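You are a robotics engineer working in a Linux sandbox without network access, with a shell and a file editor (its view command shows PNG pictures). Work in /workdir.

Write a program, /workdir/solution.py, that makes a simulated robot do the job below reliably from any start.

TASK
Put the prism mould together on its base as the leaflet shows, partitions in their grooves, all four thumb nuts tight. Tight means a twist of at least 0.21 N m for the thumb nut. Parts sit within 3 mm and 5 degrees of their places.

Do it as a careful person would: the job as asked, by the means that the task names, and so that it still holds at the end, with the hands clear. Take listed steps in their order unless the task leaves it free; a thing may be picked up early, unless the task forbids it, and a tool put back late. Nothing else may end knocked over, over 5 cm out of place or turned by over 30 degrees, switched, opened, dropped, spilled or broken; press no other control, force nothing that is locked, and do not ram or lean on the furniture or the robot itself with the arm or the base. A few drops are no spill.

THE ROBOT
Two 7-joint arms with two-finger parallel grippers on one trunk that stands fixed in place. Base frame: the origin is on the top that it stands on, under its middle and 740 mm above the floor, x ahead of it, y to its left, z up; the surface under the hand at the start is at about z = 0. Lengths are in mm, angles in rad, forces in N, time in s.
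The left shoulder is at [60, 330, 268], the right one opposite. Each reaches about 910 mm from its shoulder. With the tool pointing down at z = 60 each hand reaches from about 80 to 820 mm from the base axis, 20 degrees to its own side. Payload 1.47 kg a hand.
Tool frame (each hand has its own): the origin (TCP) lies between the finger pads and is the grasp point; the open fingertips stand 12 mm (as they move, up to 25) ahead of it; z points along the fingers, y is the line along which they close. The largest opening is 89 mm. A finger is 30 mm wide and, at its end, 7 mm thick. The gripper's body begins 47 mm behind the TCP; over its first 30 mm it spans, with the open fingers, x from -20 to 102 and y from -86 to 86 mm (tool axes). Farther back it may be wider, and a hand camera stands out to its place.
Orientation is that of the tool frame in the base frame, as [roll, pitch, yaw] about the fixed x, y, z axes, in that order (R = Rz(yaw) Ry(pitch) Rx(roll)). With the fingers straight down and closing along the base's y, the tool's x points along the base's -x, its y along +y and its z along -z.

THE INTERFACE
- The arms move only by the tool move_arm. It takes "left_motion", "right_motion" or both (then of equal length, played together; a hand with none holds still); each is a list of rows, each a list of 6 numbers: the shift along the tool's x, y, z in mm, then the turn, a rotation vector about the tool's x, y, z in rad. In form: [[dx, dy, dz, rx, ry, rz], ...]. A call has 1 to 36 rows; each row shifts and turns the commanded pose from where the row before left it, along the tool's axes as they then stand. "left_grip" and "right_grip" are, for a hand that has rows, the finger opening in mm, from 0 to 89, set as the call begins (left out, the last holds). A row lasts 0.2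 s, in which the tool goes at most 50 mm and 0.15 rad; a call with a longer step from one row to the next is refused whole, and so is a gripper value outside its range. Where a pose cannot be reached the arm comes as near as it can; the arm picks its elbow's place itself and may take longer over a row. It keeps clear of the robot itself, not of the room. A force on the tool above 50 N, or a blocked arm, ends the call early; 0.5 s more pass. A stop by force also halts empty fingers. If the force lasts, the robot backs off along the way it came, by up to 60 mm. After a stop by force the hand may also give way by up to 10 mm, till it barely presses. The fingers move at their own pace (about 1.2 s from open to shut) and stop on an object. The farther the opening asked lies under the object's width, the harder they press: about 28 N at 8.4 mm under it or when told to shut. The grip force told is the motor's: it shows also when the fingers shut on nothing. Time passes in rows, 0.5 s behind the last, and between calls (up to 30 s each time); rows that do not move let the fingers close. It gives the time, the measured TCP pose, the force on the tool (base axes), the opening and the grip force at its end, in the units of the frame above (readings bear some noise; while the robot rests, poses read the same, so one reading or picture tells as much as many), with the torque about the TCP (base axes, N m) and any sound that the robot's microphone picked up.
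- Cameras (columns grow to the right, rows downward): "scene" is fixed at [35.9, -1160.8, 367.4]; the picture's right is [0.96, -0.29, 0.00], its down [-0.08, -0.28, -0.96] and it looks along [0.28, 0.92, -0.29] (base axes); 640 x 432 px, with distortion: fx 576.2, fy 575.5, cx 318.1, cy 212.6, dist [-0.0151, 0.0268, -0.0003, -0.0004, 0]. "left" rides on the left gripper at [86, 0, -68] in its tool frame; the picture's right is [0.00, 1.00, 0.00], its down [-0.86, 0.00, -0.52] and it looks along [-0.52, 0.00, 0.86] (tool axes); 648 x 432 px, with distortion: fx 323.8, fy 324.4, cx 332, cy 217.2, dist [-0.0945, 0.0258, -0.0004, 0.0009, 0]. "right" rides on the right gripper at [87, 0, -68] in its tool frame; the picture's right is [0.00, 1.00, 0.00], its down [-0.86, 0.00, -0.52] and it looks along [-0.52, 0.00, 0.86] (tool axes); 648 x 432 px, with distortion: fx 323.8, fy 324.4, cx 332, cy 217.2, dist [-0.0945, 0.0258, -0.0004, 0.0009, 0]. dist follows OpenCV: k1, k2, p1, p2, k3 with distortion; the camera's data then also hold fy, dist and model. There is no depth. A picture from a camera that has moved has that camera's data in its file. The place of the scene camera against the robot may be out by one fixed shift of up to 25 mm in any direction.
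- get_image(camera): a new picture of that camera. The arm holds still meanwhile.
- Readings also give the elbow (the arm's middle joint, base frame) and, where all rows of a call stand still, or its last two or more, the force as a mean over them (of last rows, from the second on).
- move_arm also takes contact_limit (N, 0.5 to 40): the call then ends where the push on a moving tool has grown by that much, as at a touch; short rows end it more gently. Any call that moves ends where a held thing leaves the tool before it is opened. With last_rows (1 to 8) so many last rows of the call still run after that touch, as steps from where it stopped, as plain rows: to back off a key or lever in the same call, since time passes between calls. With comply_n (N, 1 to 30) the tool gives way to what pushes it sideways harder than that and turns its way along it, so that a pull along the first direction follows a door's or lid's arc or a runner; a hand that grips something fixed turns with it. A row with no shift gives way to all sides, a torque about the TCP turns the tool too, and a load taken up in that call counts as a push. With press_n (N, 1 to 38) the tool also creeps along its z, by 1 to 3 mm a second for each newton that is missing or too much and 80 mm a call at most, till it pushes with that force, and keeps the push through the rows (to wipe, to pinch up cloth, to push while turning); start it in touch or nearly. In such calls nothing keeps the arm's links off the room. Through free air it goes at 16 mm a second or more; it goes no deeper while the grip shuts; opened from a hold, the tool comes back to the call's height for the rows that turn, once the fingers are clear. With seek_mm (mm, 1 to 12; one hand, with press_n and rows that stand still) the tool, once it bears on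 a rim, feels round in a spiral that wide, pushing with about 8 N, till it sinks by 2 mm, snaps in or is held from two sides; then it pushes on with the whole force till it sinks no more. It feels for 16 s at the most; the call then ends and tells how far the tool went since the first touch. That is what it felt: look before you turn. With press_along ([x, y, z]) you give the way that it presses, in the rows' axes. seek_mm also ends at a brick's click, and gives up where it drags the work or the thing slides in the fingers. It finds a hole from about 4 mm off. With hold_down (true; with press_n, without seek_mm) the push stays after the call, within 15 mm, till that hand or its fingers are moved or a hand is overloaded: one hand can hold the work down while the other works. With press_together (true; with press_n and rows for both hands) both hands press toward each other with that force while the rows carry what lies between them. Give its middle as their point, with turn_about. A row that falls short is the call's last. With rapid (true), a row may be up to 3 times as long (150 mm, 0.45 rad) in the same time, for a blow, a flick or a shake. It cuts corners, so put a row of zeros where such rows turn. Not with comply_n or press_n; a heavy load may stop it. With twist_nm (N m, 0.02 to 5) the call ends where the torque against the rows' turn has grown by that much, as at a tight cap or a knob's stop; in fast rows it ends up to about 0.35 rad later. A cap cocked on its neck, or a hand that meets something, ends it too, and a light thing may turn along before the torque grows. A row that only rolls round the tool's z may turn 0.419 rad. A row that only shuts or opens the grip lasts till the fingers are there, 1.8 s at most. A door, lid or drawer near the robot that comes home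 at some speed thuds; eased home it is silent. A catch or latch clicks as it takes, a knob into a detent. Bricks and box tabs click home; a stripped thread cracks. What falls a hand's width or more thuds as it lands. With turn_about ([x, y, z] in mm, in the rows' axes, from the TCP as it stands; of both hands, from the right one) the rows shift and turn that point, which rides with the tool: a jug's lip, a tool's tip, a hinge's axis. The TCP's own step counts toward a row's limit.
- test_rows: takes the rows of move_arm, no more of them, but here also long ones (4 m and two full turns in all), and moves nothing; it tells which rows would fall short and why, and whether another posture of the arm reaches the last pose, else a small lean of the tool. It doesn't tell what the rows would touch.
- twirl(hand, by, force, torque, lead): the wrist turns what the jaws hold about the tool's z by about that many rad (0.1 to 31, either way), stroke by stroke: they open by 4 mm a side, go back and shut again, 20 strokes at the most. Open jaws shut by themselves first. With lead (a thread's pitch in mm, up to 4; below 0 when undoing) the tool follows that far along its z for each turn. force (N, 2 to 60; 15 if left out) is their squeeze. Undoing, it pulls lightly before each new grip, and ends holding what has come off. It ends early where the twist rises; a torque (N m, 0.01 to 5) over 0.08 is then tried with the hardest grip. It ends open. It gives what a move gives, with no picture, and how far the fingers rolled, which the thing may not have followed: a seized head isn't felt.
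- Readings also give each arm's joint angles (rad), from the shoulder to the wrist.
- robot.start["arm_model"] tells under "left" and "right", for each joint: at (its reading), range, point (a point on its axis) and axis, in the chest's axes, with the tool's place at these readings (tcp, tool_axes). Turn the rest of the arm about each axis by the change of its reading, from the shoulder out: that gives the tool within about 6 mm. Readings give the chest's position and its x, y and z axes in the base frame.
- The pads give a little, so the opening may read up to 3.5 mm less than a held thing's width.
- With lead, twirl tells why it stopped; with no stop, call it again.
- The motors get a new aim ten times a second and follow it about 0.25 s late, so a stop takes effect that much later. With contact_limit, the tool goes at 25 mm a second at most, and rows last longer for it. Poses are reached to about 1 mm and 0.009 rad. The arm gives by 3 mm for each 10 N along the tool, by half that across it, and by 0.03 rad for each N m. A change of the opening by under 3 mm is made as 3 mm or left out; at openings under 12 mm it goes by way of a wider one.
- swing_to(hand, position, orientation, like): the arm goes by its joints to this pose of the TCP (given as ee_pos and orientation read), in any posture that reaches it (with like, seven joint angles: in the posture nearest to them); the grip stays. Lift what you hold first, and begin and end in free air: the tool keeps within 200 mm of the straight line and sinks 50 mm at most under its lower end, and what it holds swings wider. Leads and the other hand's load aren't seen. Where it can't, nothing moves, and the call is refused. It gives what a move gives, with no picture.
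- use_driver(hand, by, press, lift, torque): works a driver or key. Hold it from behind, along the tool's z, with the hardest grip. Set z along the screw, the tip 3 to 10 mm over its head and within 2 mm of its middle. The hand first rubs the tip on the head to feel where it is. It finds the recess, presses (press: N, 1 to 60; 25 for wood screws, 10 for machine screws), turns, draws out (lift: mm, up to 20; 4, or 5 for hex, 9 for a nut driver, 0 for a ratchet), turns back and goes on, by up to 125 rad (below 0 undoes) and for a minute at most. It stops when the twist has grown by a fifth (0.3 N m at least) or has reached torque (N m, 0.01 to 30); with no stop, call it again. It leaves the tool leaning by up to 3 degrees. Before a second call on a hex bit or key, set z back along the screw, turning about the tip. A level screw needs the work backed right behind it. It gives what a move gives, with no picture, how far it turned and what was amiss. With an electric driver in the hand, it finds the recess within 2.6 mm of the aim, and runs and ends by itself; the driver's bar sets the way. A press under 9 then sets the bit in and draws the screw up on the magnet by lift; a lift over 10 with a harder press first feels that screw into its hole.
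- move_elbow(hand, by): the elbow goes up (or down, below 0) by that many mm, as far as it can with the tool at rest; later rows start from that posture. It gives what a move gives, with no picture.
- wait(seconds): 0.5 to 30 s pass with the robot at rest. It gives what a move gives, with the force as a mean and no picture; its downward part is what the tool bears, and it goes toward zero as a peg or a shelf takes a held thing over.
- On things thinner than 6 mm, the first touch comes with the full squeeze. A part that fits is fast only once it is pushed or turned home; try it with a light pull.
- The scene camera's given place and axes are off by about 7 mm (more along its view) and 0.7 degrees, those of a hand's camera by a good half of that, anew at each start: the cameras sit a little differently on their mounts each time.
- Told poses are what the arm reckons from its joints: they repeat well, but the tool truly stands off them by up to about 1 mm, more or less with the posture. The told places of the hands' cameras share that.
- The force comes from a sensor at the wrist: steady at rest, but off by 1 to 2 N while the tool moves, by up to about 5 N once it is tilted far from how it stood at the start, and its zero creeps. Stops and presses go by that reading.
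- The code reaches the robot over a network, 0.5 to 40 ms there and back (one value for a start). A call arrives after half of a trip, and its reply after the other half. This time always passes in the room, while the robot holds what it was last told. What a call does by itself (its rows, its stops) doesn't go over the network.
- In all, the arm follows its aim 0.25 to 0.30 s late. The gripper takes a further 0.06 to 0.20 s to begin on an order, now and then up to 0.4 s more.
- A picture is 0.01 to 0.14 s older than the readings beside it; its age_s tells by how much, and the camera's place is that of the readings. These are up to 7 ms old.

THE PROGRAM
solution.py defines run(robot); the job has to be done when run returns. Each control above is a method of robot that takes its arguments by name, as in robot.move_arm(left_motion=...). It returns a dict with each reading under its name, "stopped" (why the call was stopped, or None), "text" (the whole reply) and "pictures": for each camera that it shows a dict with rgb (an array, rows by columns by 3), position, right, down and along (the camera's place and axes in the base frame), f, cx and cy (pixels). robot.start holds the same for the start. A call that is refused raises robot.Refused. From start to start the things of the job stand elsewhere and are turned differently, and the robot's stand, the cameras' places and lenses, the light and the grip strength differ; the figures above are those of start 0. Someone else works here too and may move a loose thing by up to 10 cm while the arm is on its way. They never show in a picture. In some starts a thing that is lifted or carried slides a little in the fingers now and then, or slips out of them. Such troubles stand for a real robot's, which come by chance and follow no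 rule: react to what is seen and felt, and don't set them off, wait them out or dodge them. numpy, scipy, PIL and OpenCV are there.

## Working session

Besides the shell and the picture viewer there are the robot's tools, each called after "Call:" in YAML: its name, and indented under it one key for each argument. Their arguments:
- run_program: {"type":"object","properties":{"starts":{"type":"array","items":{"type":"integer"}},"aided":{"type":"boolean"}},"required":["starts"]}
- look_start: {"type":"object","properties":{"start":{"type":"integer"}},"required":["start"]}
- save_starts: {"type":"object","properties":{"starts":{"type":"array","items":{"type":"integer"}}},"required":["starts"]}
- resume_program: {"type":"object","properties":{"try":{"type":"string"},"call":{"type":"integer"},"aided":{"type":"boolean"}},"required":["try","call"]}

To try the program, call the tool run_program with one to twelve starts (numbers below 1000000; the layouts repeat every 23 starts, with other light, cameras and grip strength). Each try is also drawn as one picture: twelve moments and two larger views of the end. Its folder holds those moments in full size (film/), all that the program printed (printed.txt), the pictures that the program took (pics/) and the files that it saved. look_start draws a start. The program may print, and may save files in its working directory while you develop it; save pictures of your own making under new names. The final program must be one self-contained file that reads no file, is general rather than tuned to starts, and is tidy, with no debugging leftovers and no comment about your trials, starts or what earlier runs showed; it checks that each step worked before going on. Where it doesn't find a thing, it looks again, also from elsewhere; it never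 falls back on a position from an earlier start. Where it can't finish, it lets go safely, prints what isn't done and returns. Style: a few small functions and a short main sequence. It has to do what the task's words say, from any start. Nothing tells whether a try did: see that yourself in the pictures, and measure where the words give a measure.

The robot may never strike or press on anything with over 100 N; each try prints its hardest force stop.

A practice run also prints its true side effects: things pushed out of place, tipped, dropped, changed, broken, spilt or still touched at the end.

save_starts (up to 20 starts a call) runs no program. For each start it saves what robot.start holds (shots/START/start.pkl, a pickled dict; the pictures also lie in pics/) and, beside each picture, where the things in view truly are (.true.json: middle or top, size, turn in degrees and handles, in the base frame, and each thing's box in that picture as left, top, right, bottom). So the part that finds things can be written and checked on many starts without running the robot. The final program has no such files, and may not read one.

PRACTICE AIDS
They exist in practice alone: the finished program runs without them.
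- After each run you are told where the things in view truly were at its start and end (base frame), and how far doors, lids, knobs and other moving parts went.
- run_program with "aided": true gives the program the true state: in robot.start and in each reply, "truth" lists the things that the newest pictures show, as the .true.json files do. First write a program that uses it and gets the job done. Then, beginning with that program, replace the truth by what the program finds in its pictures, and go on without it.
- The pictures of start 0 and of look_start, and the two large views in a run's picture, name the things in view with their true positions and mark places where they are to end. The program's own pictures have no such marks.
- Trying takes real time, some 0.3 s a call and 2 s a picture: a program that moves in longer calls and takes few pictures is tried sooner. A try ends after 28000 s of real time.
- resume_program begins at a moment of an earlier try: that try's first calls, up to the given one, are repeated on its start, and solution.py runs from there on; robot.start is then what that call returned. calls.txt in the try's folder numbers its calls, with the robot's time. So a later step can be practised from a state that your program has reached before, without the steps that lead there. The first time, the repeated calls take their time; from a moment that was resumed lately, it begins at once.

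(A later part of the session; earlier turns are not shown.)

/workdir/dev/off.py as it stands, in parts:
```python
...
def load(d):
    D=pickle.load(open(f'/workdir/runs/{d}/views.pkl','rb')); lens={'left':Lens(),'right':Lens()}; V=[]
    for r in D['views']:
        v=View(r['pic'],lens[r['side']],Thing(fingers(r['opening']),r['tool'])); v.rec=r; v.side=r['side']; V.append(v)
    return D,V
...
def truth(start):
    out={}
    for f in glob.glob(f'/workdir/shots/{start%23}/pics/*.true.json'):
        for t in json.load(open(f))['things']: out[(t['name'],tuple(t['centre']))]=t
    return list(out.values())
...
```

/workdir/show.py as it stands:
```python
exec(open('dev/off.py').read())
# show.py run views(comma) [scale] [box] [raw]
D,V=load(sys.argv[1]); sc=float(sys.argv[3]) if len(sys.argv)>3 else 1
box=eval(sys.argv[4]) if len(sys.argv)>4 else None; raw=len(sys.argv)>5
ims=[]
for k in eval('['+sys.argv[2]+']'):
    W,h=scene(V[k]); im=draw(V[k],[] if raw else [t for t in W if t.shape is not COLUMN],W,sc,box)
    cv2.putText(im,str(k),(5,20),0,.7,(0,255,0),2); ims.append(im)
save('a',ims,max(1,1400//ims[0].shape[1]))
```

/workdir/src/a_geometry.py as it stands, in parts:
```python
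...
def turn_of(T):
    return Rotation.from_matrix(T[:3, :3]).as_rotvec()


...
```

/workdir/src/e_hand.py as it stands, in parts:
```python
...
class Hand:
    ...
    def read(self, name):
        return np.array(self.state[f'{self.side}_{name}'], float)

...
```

Call:
run_program:
  starts: [1,2,4,7,9,17,10,12]

```text
start 1: the program ran to its end; ended at 319 s after 207 calls; force stops 1, the hardest at 66 N; side effects: prism mould leaflet is still touched; picture: runs/024_start1/film.png
truly, at the start (base frame, mm): grooved end plate middle [206.0, -109.0, 20.0], turned 65.0 degrees; mould partition middle [360.0, -14.0, 20.0], turned -94.0 degrees; mould partition middle [372.0, -85.0, 20.0], turned -100.0 degrees; mould partition middle [381.0, -141.0, 20.0], turned -89.0 degrees; mould partition middle [376.0, -184.0, 20.0], turned -92.0 degrees; filling hopper middle [324.0, -665.0, 13.0], turned -95.0 degrees; spacer sleeve middle [481.0, -607.0, 13.0], turned -87.0 degrees; spacer sleeve middle [506.0, -682.0, 13.0], turned -95.0 degrees; spacer sleeve middle [481.0, -749.0, 13.0], turned -90.0 degrees; spacer sleeve middle [539.0, -596.0, 13.0], turned -65.0 degrees; thumb nut middle [137.0, -503.0, 8.0], turned -127.0 degrees; thumb nut middle [79.0, -515.0, 8.0], turned -121.0 degrees; thumb nut middle [175.0, -665.0, 8.0], turned -111.0 degrees; thumb nut middle [70.0, -625.0, 8.0], turned -118.0 degrees; leaflet middle [579.0, -350.0, 133.0], turned -90.0 degrees; tie bolt middle [480.0, 293.0, 98.0], turned -90.0 degrees
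truly, at the end (base frame, mm): grooved end plate middle [396.0, -370.0, 35.0], turned 90.0 degrees; grooved end plate middle [224.0, -370.0, 35.0], turned -90.0 degrees; mould partition middle [310.0, -295.0, 35.0], turned -90.0 degrees; mould partition middle [309.0, -345.0, 35.0], turned -90.0 degrees; mould partition middle [309.0, -445.0, 35.0], turned -90.0 degrees; mould partition middle [310.0, -395.0, 35.0], turned -90.0 degrees; filling hopper middle [310.0, -371.0, 68.0], turned -90.0 degrees; spacer sleeve middle [481.0, -607.0, 13.0], turned -87.0 degrees; spacer sleeve middle [506.0, -682.0, 13.0], turned -95.0 degrees; spacer sleeve middle [481.0, -749.0, 13.0], turned -90.0 degrees; spacer sleeve middle [539.0, -596.0, 13.0], turned -65.0 degrees; thumb nut middle [137.0, -503.0, 8.0], turned -127.0 degrees; thumb nut middle [79.0, -515.0, 8.0], turned -121.0 degrees; thumb nut middle [175.0, -665.0, 8.0], turned -111.0 degrees; thumb nut middle [70.0, -625.0, 8.0], turned -118.0 degrees; leaflet middle [776.0, -380.0, 133.0], turned 90.0 degrees
the right arm was stopped on its way (stopped (right hand): the force on the tool passed its limit at 66 N (the readings are from after the stop); the commanded pose is now the measured one)
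GAVE UP the right hand didn't get there (None)
real 497 s

start 2: the program ran to its end; ended at 648 s after 435 calls; force stops 0; side effects: none; picture: runs/024_start2/film.png
truly, at the start (base frame, mm): grooved end plate middle [176.0, -68.0, 20.0], turned -88.0 degrees; grooved end plate middle [226.0, -47.0, 20.0], turned 86.0 degrees; mould partition middle [399.0, 56.0, 20.0], turned -99.0 degrees; mould partition middle [392.0, -26.0, 20.0], turned -86.0 degrees; mould partition middle [349.0, -102.0, 20.0], turned -87.0 degrees; mould partition middle [369.0, -159.0, 20.0], turned -97.0 degrees; filling hopper middle [334.0, -591.0, 13.0], turned -85.0 degrees; spacer sleeve middle [483.0, -507.0, 13.0], turned -97.0 degrees; spacer sleeve middle [521.0, -519.0, 13.0], turned -96.0 degrees; spacer sleeve middle [504.0, -676.0, 13.0], turned -117.0 degrees; spacer sleeve middle [531.0, -588.0, 13.0], turned -71.0 degrees; thumb nut middle [165.0, -450.0, 8.0], turned -104.0 degrees; thumb nut middle [120.0, -548.0, 8.0], turned -107.0 degrees; thumb nut middle [184.0, -628.0, 8.0], turned -90.0 degrees; thumb nut middle [151.0, -709.0, 8.0], turned -95.0 degrees; leaflet middle [568.0, -267.0, 133.0], turned -91.0 degrees
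truly, at the end (base frame, mm): grooved end plate middle [224.0, -320.0, 35.0], turned -90.0 degrees; grooved end plate middle [397.0, -320.0, 35.0], turned 90.0 degrees; mould partition middle [354.0, -82.0, 5.0], turned -96.0 degrees; mould partition middle [311.0, -295.0, 35.0], turned -90.0 degrees; mould partition middle [310.0, -395.0, 35.0], turned -90.0 degrees; mould partition middle [310.0, -345.0, 35.0], turned -90.0 degrees; filling hopper middle [334.0, -591.0, 13.0], turned -85.0 degrees; spacer sleeve middle [483.0, -507.0, 13.0], turned -97.0 degrees; spacer sleeve middle [521.0, -519.0, 13.0], turned -96.0 degrees; spacer sleeve middle [504.0, -676.0, 13.0], turned -117.0 degrees; spacer sleeve middle [531.0, -588.0, 13.0], turned -71.0 degrees; thumb nut middle [165.0, -450.0, 8.0], turned -104.0 degrees; thumb nut middle [120.0, -548.0, 8.0], turned -107.0 degrees; thumb nut middle [184.0, -628.0, 8.0], turned -90.0 degrees; thumb nut middle [151.0, -709.0, 8.0], turned -95.0 degrees; tie bolt middle [360.0, 343.0, 98.0], turned -90.0 degrees
the partition doesn't go into its place
the partition slipped out of the fingers
the fingers met something on the way to the partition
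no partition can be reached
no partition can be reached
no partition can be reached
no partition can be reached
GAVE UP the partition could not be put in its place
real 866 s

start 4: the program ran to its end; ended at 908 s after 373 calls; force stops 0; side effects: pm nut2 is still touched; picture: runs/024_start4/film.png
truly, at the start (base frame, mm): grooved end plate middle [159.0, -135.0, 20.0], turned -80.0 degrees; grooved end plate middle [228.0, -119.0, 20.0], turned 89.0 degrees; mould partition middle [435.0, -3.0, 20.0], turned -62.0 degrees; mould partition middle [447.0, -86.0, 20.0], turned -92.0 degrees; mould partition middle [367.0, -153.0, 20.0], turned -90.0 degrees; mould partition middle [365.0, -201.0, 20.0], turned -78.0 degrees; filling hopper middle [326.0, -628.0, 13.0], turned -98.0 degrees; spacer sleeve middle [480.0, -590.0, 13.0], turned -94.0 degrees; spacer sleeve middle [493.0, -643.0, 13.0], turned -95.0 degrees; spacer sleeve middle [542.0, -706.0, 13.0], turned -124.0 degrees; spacer sleeve middle [532.0, -593.0, 13.0], turned -102.0 degrees; thumb nut middle [178.0, -540.0, 8.0], turned -96.0 degrees; thumb nut middle [65.0, -543.0, 8.0], turned -104.0 degrees; thumb nut middle [147.0, -640.0, 8.0], turned -82.0 degrees; thumb nut middle [77.0, -598.0, 8.0], turned -109.0 degrees; tie bolt middle [480.0, 293.0, 98.0], turned -90.0 degrees
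truly, at the end (base frame, mm): grooved end plate middle [224.0, -370.0, 35.0], turned -90.0 degrees; grooved end plate middle [396.0, -370.0, 35.0], turned 90.0 degrees; mould partition middle [310.0, -345.0, 35.0], turned -90.0 degrees; mould partition middle [310.0, -295.0, 35.0], turned 90.0 degrees; mould partition middle [311.0, -394.0, 35.0], turned -90.0 degrees; mould partition middle [310.0, -445.0, 35.0], turned -90.0 degrees; filling hopper middle [310.0, -370.0, 68.0], turned -90.0 degrees; spacer sleeve middle [225.0, -274.0, 74.0], turned -36.0 degrees; spacer sleeve middle [225.0, -466.0, 74.0], turned -32.0 degrees; spacer sleeve middle [396.0, -275.0, 74.0], turned -95.0 degrees; spacer sleeve middle [397.0, -466.0, 74.0], turned -72.0 degrees; thumb nut middle [224.0, -274.0, 95.0], turned -29.0 degrees; thumb nut middle [65.0, -543.0, 8.0], turned -104.0 degrees; thumb nut middle [224.0, -466.0, 95.0], turned -63.0 degrees; thumb nut middle [77.0, -598.0, 8.0], turned -109.0 degrees; mould base middle [310.0, -370.0, 51.0], turned -90.0 degrees
GAVE UP the right hand didn't get there (None)
real 1868 s

start 7: the program ran to its end; ended at 1314 s after 449 calls; force stops 0; side effects: none; picture: runs/024_start7/film.png
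truly, at the start (base frame, mm): grooved end plate middle [135.0, -114.0, 20.0], turned -62.0 degrees; grooved end plate middle [248.0, -130.0, 20.0], turned 84.0 degrees; mould partition middle [435.0, -6.0, 20.0], turned -85.0 degrees; mould partition middle [422.0, -78.0, 20.0], turned -96.0 degrees; mould partition middle [369.0, -147.0, 20.0], turned -87.0 degrees; mould partition middle [374.0, -200.0, 20.0], turned -89.0 degrees; filling hopper middle [324.0, -678.0, 13.0], turned -91.0 degrees; spacer sleeve middle [392.0, -540.0, 13.0], turned -117.0 degrees; spacer sleeve middle [537.0, -640.0, 13.0], turned -75.0 degrees; spacer sleeve middle [509.0, -718.0, 13.0], turned -102.0 degrees; spacer sleeve middle [484.0, -623.0, 13.0], turned -122.0 degrees; thumb nut middle [100.0, -511.0, 8.0], turned -113.0 degrees; thumb nut middle [164.0, -546.0, 8.0], turned -85.0 degrees; thumb nut middle [109.0, -586.0, 8.0], turned -88.0 degrees; thumb nut middle [124.0, -734.0, 8.0], turned -54.0 degrees; tie bolt middle [360.0, 293.0, 98.0], turned -90.0 degrees
truly, at the end (base frame, mm): grooved end plate middle [397.0, -370.0, 35.0], turned 90.0 degrees; grooved end plate middle [224.0, -370.0, 35.0], turned -90.0 degrees; mould partition middle [311.0, -294.0, 35.0], turned -90.0 degrees; mould partition middle [311.0, -344.0, 35.0], turned -90.0 degrees; mould partition middle [311.0, -394.0, 35.0], turned -90.0 degrees; mould partition middle [309.0, -445.0, 35.0], turned -90.0 degrees; filling hopper middle [310.0, -370.0, 68.0], turned -90.0 degrees; spacer sleeve middle [224.0, -274.0, 74.0], turned -57.0 degrees; spacer sleeve middle [395.0, -466.0, 74.0], turned -47.0 degrees; spacer sleeve middle [396.0, -275.0, 74.0], turned -51.0 degrees; spacer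 sleeve middle [224.0, -467.0, 74.0], turned -38.0 degrees; thumb nut middle [224.0, -466.0, 95.0], turned -88.0 degrees; thumb nut middle [224.0, -274.0, 95.0], turned -39.0 degrees; thumb nut middle [396.0, -466.0, 95.0], turned -33.0 degrees; thumb nut middle [396.0, -274.0, 95.0], turned 25.0 degrees; leaflet middle [579.0, -350.0, 133.0], turned -90.0 degrees
DONE
real 2556 s

start 9: the program ran to its end; ended at 532 s after 333 calls; force stops 0; side effects: none; picture: runs/024_start9/film.png
truly, at the start (base frame, mm): grooved end plate middle [204.0, -17.0, 20.0], turned -88.0 degrees; grooved end plate middle [253.0, -16.0, 20.0], turned 92.0 degrees; mould partition middle [376.0, 39.0, 20.0], turned -107.0 degrees; mould partition middle [388.0, -30.0, 20.0], turned -93.0 degrees; mould partition middle [324.0, -173.0, 20.0], turned -93.0 degrees; mould partition middle [364.0, -101.0, 20.0], turned -82.0 degrees; filling hopper middle [316.0, -569.0, 13.0], turned -89.0 degrees; spacer sleeve middle [440.0, -506.0, 13.0], turned -90.0 degrees; spacer sleeve middle [481.0, -603.0, 13.0], turned -112.0 degrees; spacer sleeve middle [592.0, -568.0, 13.0], turned -98.0 degrees; spacer sleeve middle [462.0, -558.0, 13.0], turned -77.0 degrees; thumb nut middle [131.0, -511.0, 8.0], turned -56.0 degrees; thumb nut middle [134.0, -566.0, 8.0], turned -77.0 degrees; thumb nut middle [84.0, -597.0, 8.0], turned -77.0 degrees; thumb nut middle [166.0, -642.0, 8.0], turned -57.0 degrees; leaflet middle [570.0, -300.0, 133.0], turned -91.0 degrees
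truly, at the end (base frame, mm): grooved end plate middle [224.0, -320.0, 35.0], turned -90.0 degrees; grooved end plate middle [396.0, -320.0, 35.0], turned 90.0 degrees; mould partition middle [311.0, -245.0, 35.0], turned -90.0 degrees; mould partition middle [311.0, -295.0, 35.0], turned -90.0 degrees; mould partition middle [311.0, -345.0, 35.0], turned -90.0 degrees; mould partition middle [310.0, -394.0, 35.0], turned -90.0 degrees; filling hopper middle [310.0, -321.0, 68.0], turned 90.0 degrees; spacer sleeve middle [223.0, -224.0, 74.0], turned -25.0 degrees; spacer sleeve middle [396.0, -417.0, 74.0], turned -82.0 degrees; spacer sleeve middle [223.0, -417.0, 74.0], turned -49.0 degrees; thumb nut middle [224.0, -224.0, 101.0], turned -151.0 degrees; thumb nut middle [134.0, -566.0, 8.0], turned -77.0 degrees; thumb nut middle [84.0, -597.0, 8.0], turned -77.0 degrees; thumb nut middle [166.0, -642.0, 8.0], turned -57.0 degrees; mould base middle [310.0, -320.0, 51.0], turned -90.0 degrees; leaflet middle [570.0, -300.0, 133.0], turned -91.0 degrees
GAVE UP the right hand didn't get there (stopped in row 3 (right hand): the held thing left the tool; the commanded pose is now the measured one)
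real 859 s

start 17: the program ran to its end; ended at 511 s after 393 calls; force stops 0; side effects: none; picture: runs/024_start17/film.png
truly, at the start (base frame, mm): mould partition middle [431.0, -7.0, 20.0], turned -113.0 degrees; mould partition middle [428.0, -85.0, 20.0], turned -80.0 degrees; mould partition middle [349.0, -139.0, 20.0], turned -90.0 degrees; mould partition middle [354.0, -202.0, 20.0], turned -88.0 degrees; filling hopper middle [324.0, -640.0, 13.0], turned -98.0 degrees; spacer sleeve middle [465.0, -621.0, 13.0], turned -85.0 degrees; spacer sleeve middle [565.0, -594.0, 13.0], turned -86.0 degrees; spacer sleeve middle [524.0, -702.0, 13.0], turned -82.0 degrees; spacer sleeve middle [521.0, -645.0, 13.0], turned -107.0 degrees; thumb nut middle [84.0, -419.0, 8.0], turned -113.0 degrees; thumb nut middle [178.0, -576.0, 8.0], turned -98.0 degrees; thumb nut middle [62.0, -628.0, 8.0], turned -102.0 degrees; thumb nut middle [178.0, -767.0, 8.0], turned -124.0 degrees; tie bolt middle [480.0, 293.0, 98.0], turned -90.0 degrees; tie bolt middle [420.0, 293.0, 98.0], turned -90.0 degrees; tie bolt middle [360.0, 293.0, 98.0], turned -90.0 degrees
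truly, at the end (base frame, mm): grooved end plate middle [224.0, -369.0, 35.0], turned -90.0 degrees; grooved end plate middle [396.0, -370.0, 35.0], turned 90.0 degrees; mould partition middle [310.0, -295.0, 35.0], turned -90.0 degrees; mould partition middle [311.0, -345.0, 35.0], turned -90.0 degrees; mould partition middle [311.0, -395.0, 35.0], turned -90.0 degrees; mould partition middle [310.0, -445.0, 35.0], turned -91.0 degrees; filling hopper middle [311.0, -370.0, 68.0], turned -90.0 degrees; spacer sleeve middle [224.0, -275.0, 74.0], turned -25.0 degrees; spacer sleeve middle [565.0, -594.0, 13.0], turned -86.0 degrees; spacer sleeve middle [319.0, -502.0, 8.0], turned -66.0 degrees; spacer sleeve middle [224.0, -467.0, 74.0], turned -51.0 degrees; thumb nut middle [84.0, -419.0, 8.0], turned -113.0 degrees; thumb nut middle [178.0, -576.0, 8.0], turned -98.0 degrees; thumb nut middle [62.0, -628.0, 8.0], turned -102.0 degrees; thumb nut middle [178.0, -767.0, 8.0], turned -124.0 degrees; leaflet middle [571.0, -351.0, 133.0], turned -92.0 degrees
the sleeve slipped out of the fingers
no sleeve can be reached
no sleeve can be reached
no sleeve can be reached
no sleeve can be reached
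no sleeve can be reached
GAVE UP the sleeve could not be put in its place
real 722 s

start 10: the program ran to its end; ended at 339 s after 241 calls; force stops 0; side effects: none; picture: runs/024_start10/film.png
truly, at the start (base frame, mm): grooved end plate middle [90.0, -177.0, 20.0], turned -59.0 degrees; grooved end plate middle [241.0, -65.0, 20.0], turned 81.0 degrees; mould partition middle [387.0, -43.0, 20.0], turned -95.0 degrees; mould partition middle [368.0, -93.0, 20.0], turned -97.0 degrees; mould partition middle [367.0, -142.0, 20.0], turned -93.0 degrees; mould partition middle [361.0, -212.0, 20.0], turned -96.0 degrees; filling hopper middle [330.0, -681.0, 13.0], turned -92.0 degrees; spacer sleeve middle [400.0, -531.0, 13.0], turned -94.0 degrees; spacer sleeve middle [471.0, -653.0, 13.0], turned -76.0 degrees; spacer sleeve middle [515.0, -670.0, 13.0], turned -99.0 degrees; spacer sleeve middle [553.0, -605.0, 13.0], turned -100.0 degrees; thumb nut middle [142.0, -556.0, 8.0], turned -125.0 degrees; thumb nut middle [194.0, -527.0, 8.0], turned -94.0 degrees; thumb nut middle [67.0, -592.0, 8.0], turned -79.0 degrees; thumb nut middle [80.0, -672.0, 8.0], turned -74.0 degrees; tie bolt middle [480.0, 293.0, 98.0], turned -90.0 degrees
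truly, at the end (base frame, mm): grooved end plate middle [90.0, -177.0, 20.0], turned -59.0 degrees; grooved end plate middle [224.0, -369.0, 35.0], turned -90.0 degrees; mould partition middle [387.0, -43.0, 20.0], turned -95.0 degrees; mould partition middle [368.0, -93.0, 20.0], turned -97.0 degrees; mould partition middle [367.0, -142.0, 20.0], turned -93.0 degrees; mould partition middle [361.0, -212.0, 20.0], turned -96.0 degrees; filling hopper middle [330.0, -681.0, 13.0], turned -92.0 degrees; spacer sleeve middle [400.0, -531.0, 13.0], turned -94.0 degrees; spacer sleeve middle [471.0, -653.0, 13.0], turned -76.0 degrees; spacer sleeve middle [515.0, -670.0, 13.0], turned -99.0 degrees; spacer sleeve middle [553.0, -605.0, 13.0], turned -100.0 degrees; thumb nut middle [142.0, -556.0, 8.0], turned -125.0 degrees; thumb nut middle [194.0, -527.0, 8.0], turned -94.0 degrees; thumb nut middle [67.0, -592.0, 8.0], turned -79.0 degrees; thumb nut middle [80.0, -672.0, 8.0], turned -74.0 degrees; leaflet middle [571.0, -365.0, 133.0], turned -92.0 degrees
the end plate doesn't go into its place
no end plate can be reached
no end plate can be reached
no end plate can be reached
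no end plate can be reached
no end plate can be reached
no end plate can be reached
GAVE UP the end plate could not be put in its place
real 491 s

start 12: the program ran to its end; ended at 387 s after 253 calls; force stops 0; side effects: none; picture: runs/024_start12/film.png
truly, at the start (base frame, mm): grooved end plate middle [101.0, -111.0, 20.0], turned -83.0 degrees; grooved end plate middle [190.0, -74.0, 20.0], turned 86.0 degrees; mould partition middle [470.0, -16.0, 20.0], turned -71.0 degrees; mould partition middle [413.0, -90.0, 20.0], turned -82.0 degrees; mould partition middle [357.0, -136.0, 20.0], turned -87.0 degrees; mould partition middle [334.0, -192.0, 20.0], turned -83.0 degrees; filling hopper middle [322.0, -642.0, 13.0], turned -91.0 degrees; spacer sleeve middle [479.0, -613.0, 13.0], turned -81.0 degrees; spacer sleeve middle [558.0, -620.0, 13.0], turned -107.0 degrees; spacer sleeve middle [503.0, -686.0, 13.0], turned -81.0 degrees; spacer sleeve middle [457.0, -655.0, 13.0], turned -103.0 degrees; thumb nut middle [167.0, -556.0, 8.0], turned -76.0 degrees; thumb nut middle [76.0, -567.0, 8.0], turned -113.0 degrees; thumb nut middle [178.0, -653.0, 8.0], turned -102.0 degrees; thumb nut middle [107.0, -690.0, 8.0], turned -64.0 degrees; tie bolt middle [360.0, 293.0, 98.0], turned -90.0 degrees
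truly, at the end (base frame, mm): grooved end plate middle [101.0, -111.0, 20.0], turned -83.0 degrees; grooved end plate middle [217.0, -77.0, 9.0], turned 79.0 degrees; mould partition middle [470.0, -16.0, 20.0], turned -71.0 degrees; mould partition middle [413.0, -90.0, 20.0], turned -82.0 degrees; mould partition middle [357.0, -136.0, 20.0], turned -87.0 degrees; mould partition middle [334.0, -192.0, 20.0], turned -83.0 degrees; filling hopper middle [322.0, -642.0, 13.0], turned -91.0 degrees; spacer sleeve middle [479.0, -613.0, 13.0], turned -81.0 degrees; spacer sleeve middle [558.0, -620.0, 13.0], turned -107.0 degrees; spacer sleeve middle [503.0, -686.0, 13.0], turned -81.0 degrees; spacer sleeve middle [457.0, -655.0, 13.0], turned -103.0 degrees; thumb nut middle [167.0, -556.0, 8.0], turned -76.0 degrees; thumb nut middle [76.0, -567.0, 8.0], turned -113.0 degrees; thumb nut middle [178.0, -653.0, 8.0], turned -102.0 degrees; thumb nut middle [107.0, -690.0, 8.0], turned -64.0 degrees; leaflet middle [574.0, -341.0, 133.0], turned -90.0 degrees
the end plate slipped out of the fingers
no end plate can be reached
the end plate slipped out of the fingers
the end plate slipped out of the fingers
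no end plate can be reached
no end plate can be reached
GAVE UP the end plate could not be put in its place
real 563 s
```

```bash
cd /workdir && tail -n 14 runs/024_start1/log.txt | cut -c1-260; echo; tail -n 12 runs/024_start1/calls.txt | cut -c1-260; echo ------; tail -n 14 runs/024_start4/log.txt | cut -c1-260; tail -n 6 runs/024_start4/calls.txt | cut -c1-300
```

```text
[v35 c182] hover 0.96 D[-0.59  0.46  0.58] r[ 2.4 -1.2 -0.7]
[v35 c185] gripped 56.00 28.3 [ 0.3  0.  -0.2] D[-0.25  0.13  0.34] r[ 3.2 -2.6  1.9]
[v36 c186] held 0.84 D[-0.07  0.76  0.07] r[ 3.2 -3.4  2.4] 0.68 56.00
[v37 c189] held 0.90 D[-0.05  0.15 -0.15] r[-0.  -1.  -0.4] 0.83 56.00
[v37 c189] mould 0.87 D[-1.05  0.29 -0.46] r[ 0.  -0.2 -1.2]
[v37 c193] aimed D[-0.2  -0.48  0.19] r[ 3.1 -5.2  1.1] [ 0.6 -0.2 -3.6] [0.03 0.05 0.  ]
[v37 c194] level 2.50 False D[ 0.23 -0.28 -0.55] r[ 3.1 -5.2  1.1] -0.20 [ 0.1 -0.4 -3.8] [ 0.06 -0.01  0.  ]
[v37 c195] level 5.50 False D[-0.1  -0.18  0.29] r[ 2.1 -5.2  1.1] -0.30 [ 0.5 -0.3 -3.9] [ 0.06  0.06 -0.01]
[v37 c196] felt [ 1.02 -0.78  0.08] [-0.2 -0.5 -2.3] [ 0.22 -0.1   0.05]
[v38 c200] mould 0.80 D[ 0.01 -0.03  0.08] r[ 0.  -0.2  0.8]
[v38 c200] placed 0.97 D[-0.15 -0.4   0.16] r[ 1.8 -3.1  1.8]
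#### snapshot 7 call 201 clock 306.1
   swing right ok [ 1.8  -0.82 -1.57  1.78  0.99  0.12 -0.83] [ 751. -394.  426.] dev 0.03 dq 1.38 t 2.4
[v39 c205] TROUBLE the right arm was stopped on its way (stopped (right hand): the force on the tool passed its limit at 66 N (the readings are from after the stop); the commanded pose is now the measured one) [ 632. -582.  265.] 314.80 

196 301.4 s move_arm
197 302.4 s move_arm
198 303.6 s move_arm
199 304.8 s move_arm
200 304.8 s get_image
201 306.1 s move_arm
202 310.1 s move_arm
203 312.5 s swing_to
204 314.8 s swing_to
205 314.8 s get_image
206 316.6 s move_arm
207 318.6 s move_arm
------
[v63 c348] mould 0.79 D[ 0.42 -0.94  0.66] r[-0.1  0.1 -1.2]
[v63 c350] aimed D[ 0.21  0.17 -0.14] r[-0.1  1.7  1.8] [ 1.  -0.5 -0.8] [0.07 0.15 0.  ]
[v63 c351] level 2.50 False D[ 0.41 -0.29  0.26] r[-0.1  1.7  1.8] 0.00 [ 0.7 -0.4 -0.8] [0.08 0.14 0.01]
[v63 c352] level 5.50 False D[ 0.2  -0.64 -0.64] r[-0.1  1.7  1.8] 0.10 [ 0.3  0.1 -0.7] [0.11 0.21 0.01]
[v63 c353] felt [-0.45  0.5   0.26] [ 0.8 -0.5  0.1] [ 0.12  0.2  -0.01]
[v64 c357] mould 0.86 D[-0.2  -0.22  0.18] r[-0.1  0.   1.1]
[v64 c357] placed 0.82 D[ 0.25  0.4  -0.03] r[ 0.1 -0.1  0. ]
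   swing right ok [ 0.81 -0.75 -0.98  2.43  2.51 -1.26 -0.32] [ 242. -479.  210.] dev 0.02 dq 0.62 t 1.5
[v65 c363] mould 0.81 D[-0.22  0.53  0.22] r[-0.1  0.   0.4]
[v65 c363] nut 0.74 D[-0.55  0.37  0.3 ] r[-0.1 -0.1  0.4] [ 0.74 -0.75 -0.94  2.55  2.5  -1.18 -0.3 ]
[v65 c366] twirl None 19.37 7 [-0.11 -0.54 -4.75] [-0.37 -0.19 -0.27  2.58  3.06 -0.73  2.58] [ 1.2 -0.6  0.1] 786.62
[v65 c368] twirl None 12.62 6 [ 0.39 -0.84 -7.75] [-0.33 -0.16 -0.33  2.57  3.07 -0.73  3.06] [ 0.6 -0.7 -0.4] 954.07
[v65 c370] twirl None 9.09 7 [  0.29  -0.84 -10.25] [-0.39 -0.16 -0.27  2.58  3.07 -0.72  3.05] [ 0.8 -0.7 -0.3] 111.74
[v65 c372] twirl the arm has no room for the strokes 0.04 5 [ -2.11   0.46 -10.15] [-0.31 -0.18 -0.35  2.59  3.06 -0.72  3.06] [ 3.1  1.7 -0.5] 193.26
368 806.1 s twirl
369 807.2 s move_arm
370 868.0 s twirl
371 869.7 s move_arm
372 907.0 s twirl
373 907.8 s move_arm
```

View /workdir/runs/024_start1/film.png

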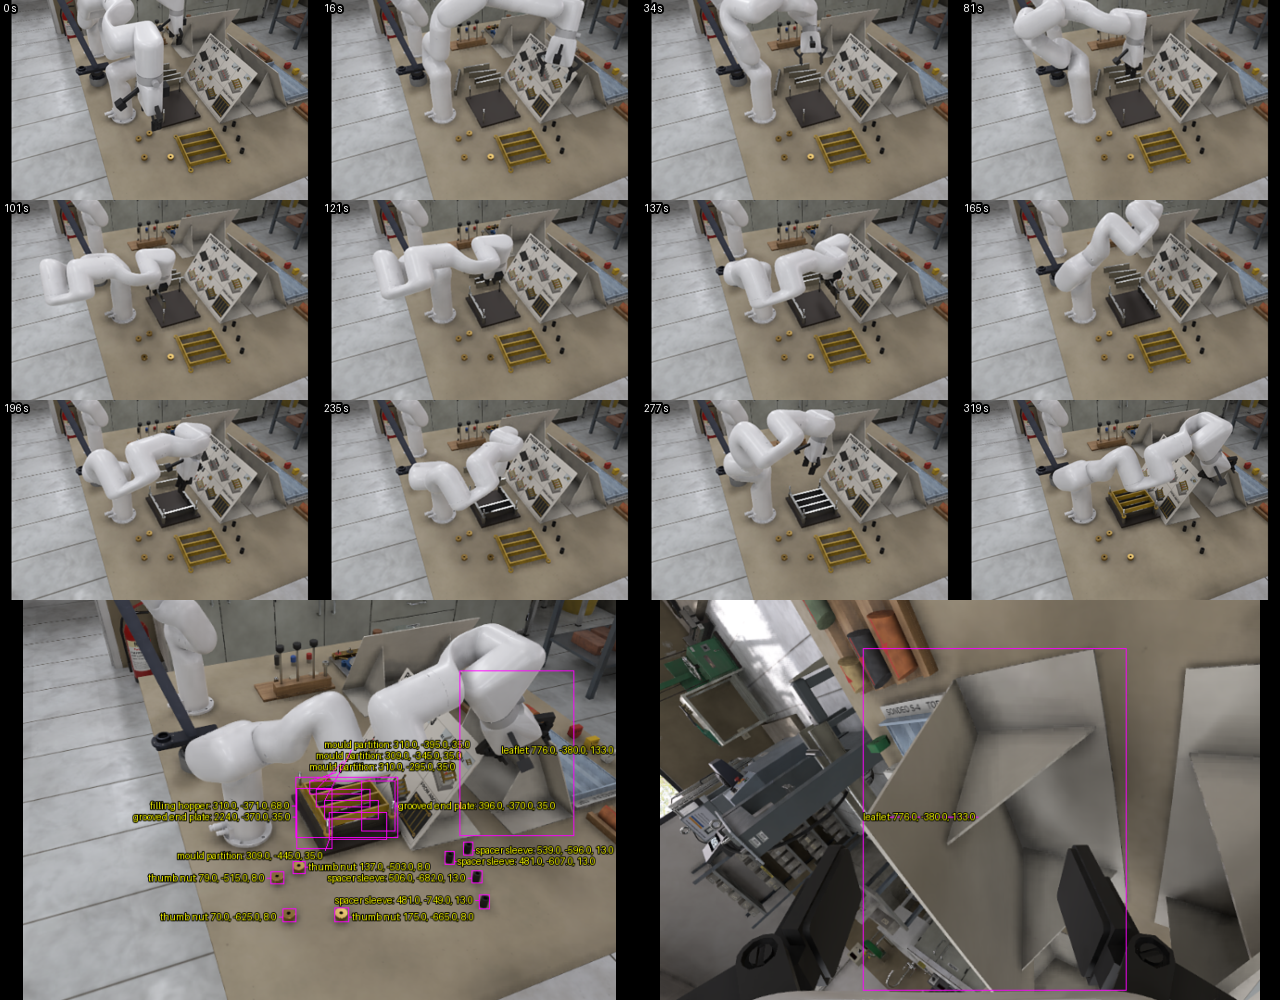

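```bash
cd /workdir && cat > t10.py <<'E'
exec(open('dev/off.py').read())
for s in (1,2,4,7,9,17,10,12):
    S=pickle.load(open(f'runs/024_start{s}/snap_0.pkl','rb'))
    print(s,[(T[:3,3].round(),np.degrees(turn_of(T)).round()) for n,T in S['world'] if n=='leaflet'],[T[:3,3].round() for n,T in S['world'] if n=='base'])
seen={}
for s in range(23):
    for t in truth(s):
        k=t['name']
        if k not in('grooved end plate','mould partition','filling hopper','spacer sleeve','thumb nut'): seen.setdefault(k,[]).append((s,[int(x) for x in t['centre']]))
for k,v in seen.items(): print(k,v[:26])
E
python3 t10.py; head -20 runs/024_start1/log.txt | cut -c1-250
```

```text
1 [(array([ 482., -349.,   -1.]), array([  0.,  -0., -90.]))] [array([ 309., -369.,   -1.])]
2 [(array([ 471., -264.,   -1.]), array([  0.,   0., -91.]))] [array([ 310., -320.,   -1.])]
4 [(array([ 473., -344.,    0.]), array([  0.,  -0., -88.]))] [array([ 311., -370.,   -1.])]
7 [(array([ 483., -350.,   -1.]), array([  0.,  -0., -90.]))] [array([ 310., -370.,   -2.])]
9 [(array([ 473., -299.,   -0.]), array([  0.,   0., -91.]))] [array([ 310., -320.,   -1.])]
17 [(array([ 475., -347.,   -1.]), array([  0.,  -0., -91.]))] [array([ 310., -370.,   -1.])]
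10 [(array([ 474., -362.,    1.]), array([  0.,  -0., -92.]))] [array([ 309., -370.,    0.])]
12 [(array([ 477., -340.,   -0.]), array([  0.,  -0., -90.]))] [array([ 310., -370.,   -1.])]
leaflet [(0, [579, -300, 133]), (1, [579, -350, 133]), (2, [568, -267, 133]), (5, [579, -250, 133]), (9, [570, -300, 133]), (11, [565, -330, 133]), (13, [553, -170, 133]), (14, [568, -253, 133]), (16, [579, -350, 133])]
tie bolt [(1, [480, 293, 98]), (3, [480, 293, 98]), (4, [480, 293, 98]), (6, [360, 293, 98]), (7, [360, 293, 98]), (8, [360, 293, 98]), (10, [480, 293, 98]), (12, [360, 293, 98]), (15, [360, 293, 98]), (16, [480, 293, 98]), (16, [420, 293, 98]), (17, [480, 293, 98]), (17, [420, 293, 98]), (17, [360, 293, 98]), (18, [480, 293, 98]), (18, [420, 293, 98]), (18, [360, 293, 98]), (19, [480, 293, 98]), (20, [420, 293, 98]), (21, [480, 293, 98]), (22, [360, 293, 98])]
   swing left ok [-0.6  -0.51 -0.23  2.01 -0.11  1.63 -2.38] [251. 590. 400.] dev 0.04 dq 1.22 t 3.0
   swing right ok [-0.14 -0.62  0.15  2.15 -0.17  1.84  2.3 ] [ 288. -367.  375.] dev 0.02 dq 1.25 t 2.2
   swing right ok [-0.07 -0.77  0.15  2.32 -0.14  1.84  2.36] [ 249. -351.  346.] dev 0.03 dq 0.17 t 1.5
   swing right ok [ 0.   -0.15  0.08  1.86 -0.21  1.71  2.44] [ 430. -351.  345.] dev 0.02 dq 0.62 t 1.8
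   swing right ok [ 0.07  0.13 -0.62  1.6  -0.26  1.52  1.83] [ 449. -632.  345.] dev 0.00 dq 0.73 t 2.5
   swing right ok [-0.08 -0.25 -0.7   1.89 -0.4   1.71  2.4 ] [ 239. -657.  346.] dev 0.01 dq 0.57 t 1.6
   swing right ok [ 0.31 -0.28 -0.14  2.1  -0.34  1.92  2.54] [ 319. -375.  321.] dev 0.04 dq 0.55 t 2.4
   swing right ok [ 0.69 -0.35  0.41  2.   -0.03  1.77  2.62] [202. -62. 346.] dev 0.03 dq 0.52 t 1.4
   swing right ok [ 0.23  0.13  0.6   1.56 -0.31  1.73  2.39] [422. -61. 345.] dev 0.05 dq 0.49 t 2.3
   swing right ok [ 0.23 -0.29  0.27  2.39 -0.34  1.48  2.45] [ 339. -276.  218.] dev 0.04 dq 0.83 t 3.2
   swing right ok [-0.18 -0.82  0.03  2.7   0.01  1.16  0.13] [ 328. -375.  239.] dev 0.01 dq 2.32 t 3.5
   swing right ok [-0.41 -0.64 -0.38  2.61  0.24  1.34 -2.04] [ 288. -442.  227.] dev 0.03 dq 2.18 t 3.3
   swing right ok [-0.24 -0.77  0.08  2.63  0.01  1.37  2.65] [ 294. -374.  239.] dev 0.03 dq 4.68 t 6.1
[v10 c37] stock [('lea', 482, -349), ('hop', 324, -664), ('end', 116, -116), ('end', 205, -109), ('par', 371, -85), ('par', 375, -183), ('par', 380, -140), ('par', 359, -14), ('sle', 506, -681), ('sle', 481, -606), ('sle', 481, -748), ('sle', 539, -5
[v10 c37] stock [('lea', 482, -349), ('hop', 324, -664), ('end', 116, -116), ('end', 205, -109), ('par', 371, -85), ('par', 375, -183), ('par', 380, -140), ('par', 359, -14), ('sle', 506, -681), ('sle', 481, -606), ('sle', 481, -748), ('sle', 539, -5
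#### snapshot 0 call 37 clock 48.9
   swing right ok [ 2.32 -0.57 -1.11  2.27 -0.41  1.58 -2.81] [220. -78. 210.] dev 0.04 dq 5.44 t 6.9
[v10 c40] trip end plate [ 205. -109.   -1.] [ 223. -370.   14.] lean -0.39 cost 20.69
[v11 c42] hover 0.97 D[-0.5   0.86  0.41] r[ 0.  -0.4  2.2]
[v11 c45] gripped 12.00 28.0 [ 1.4 -0.8  0.1] D[-0.64  0.33 -0.3 ] r[ 2.5 -2.2  7.1]
```

```bash
cd /workdir && python3 show.py 024_start1 0,1,2,3,4,5
```

```text
(no output)
```

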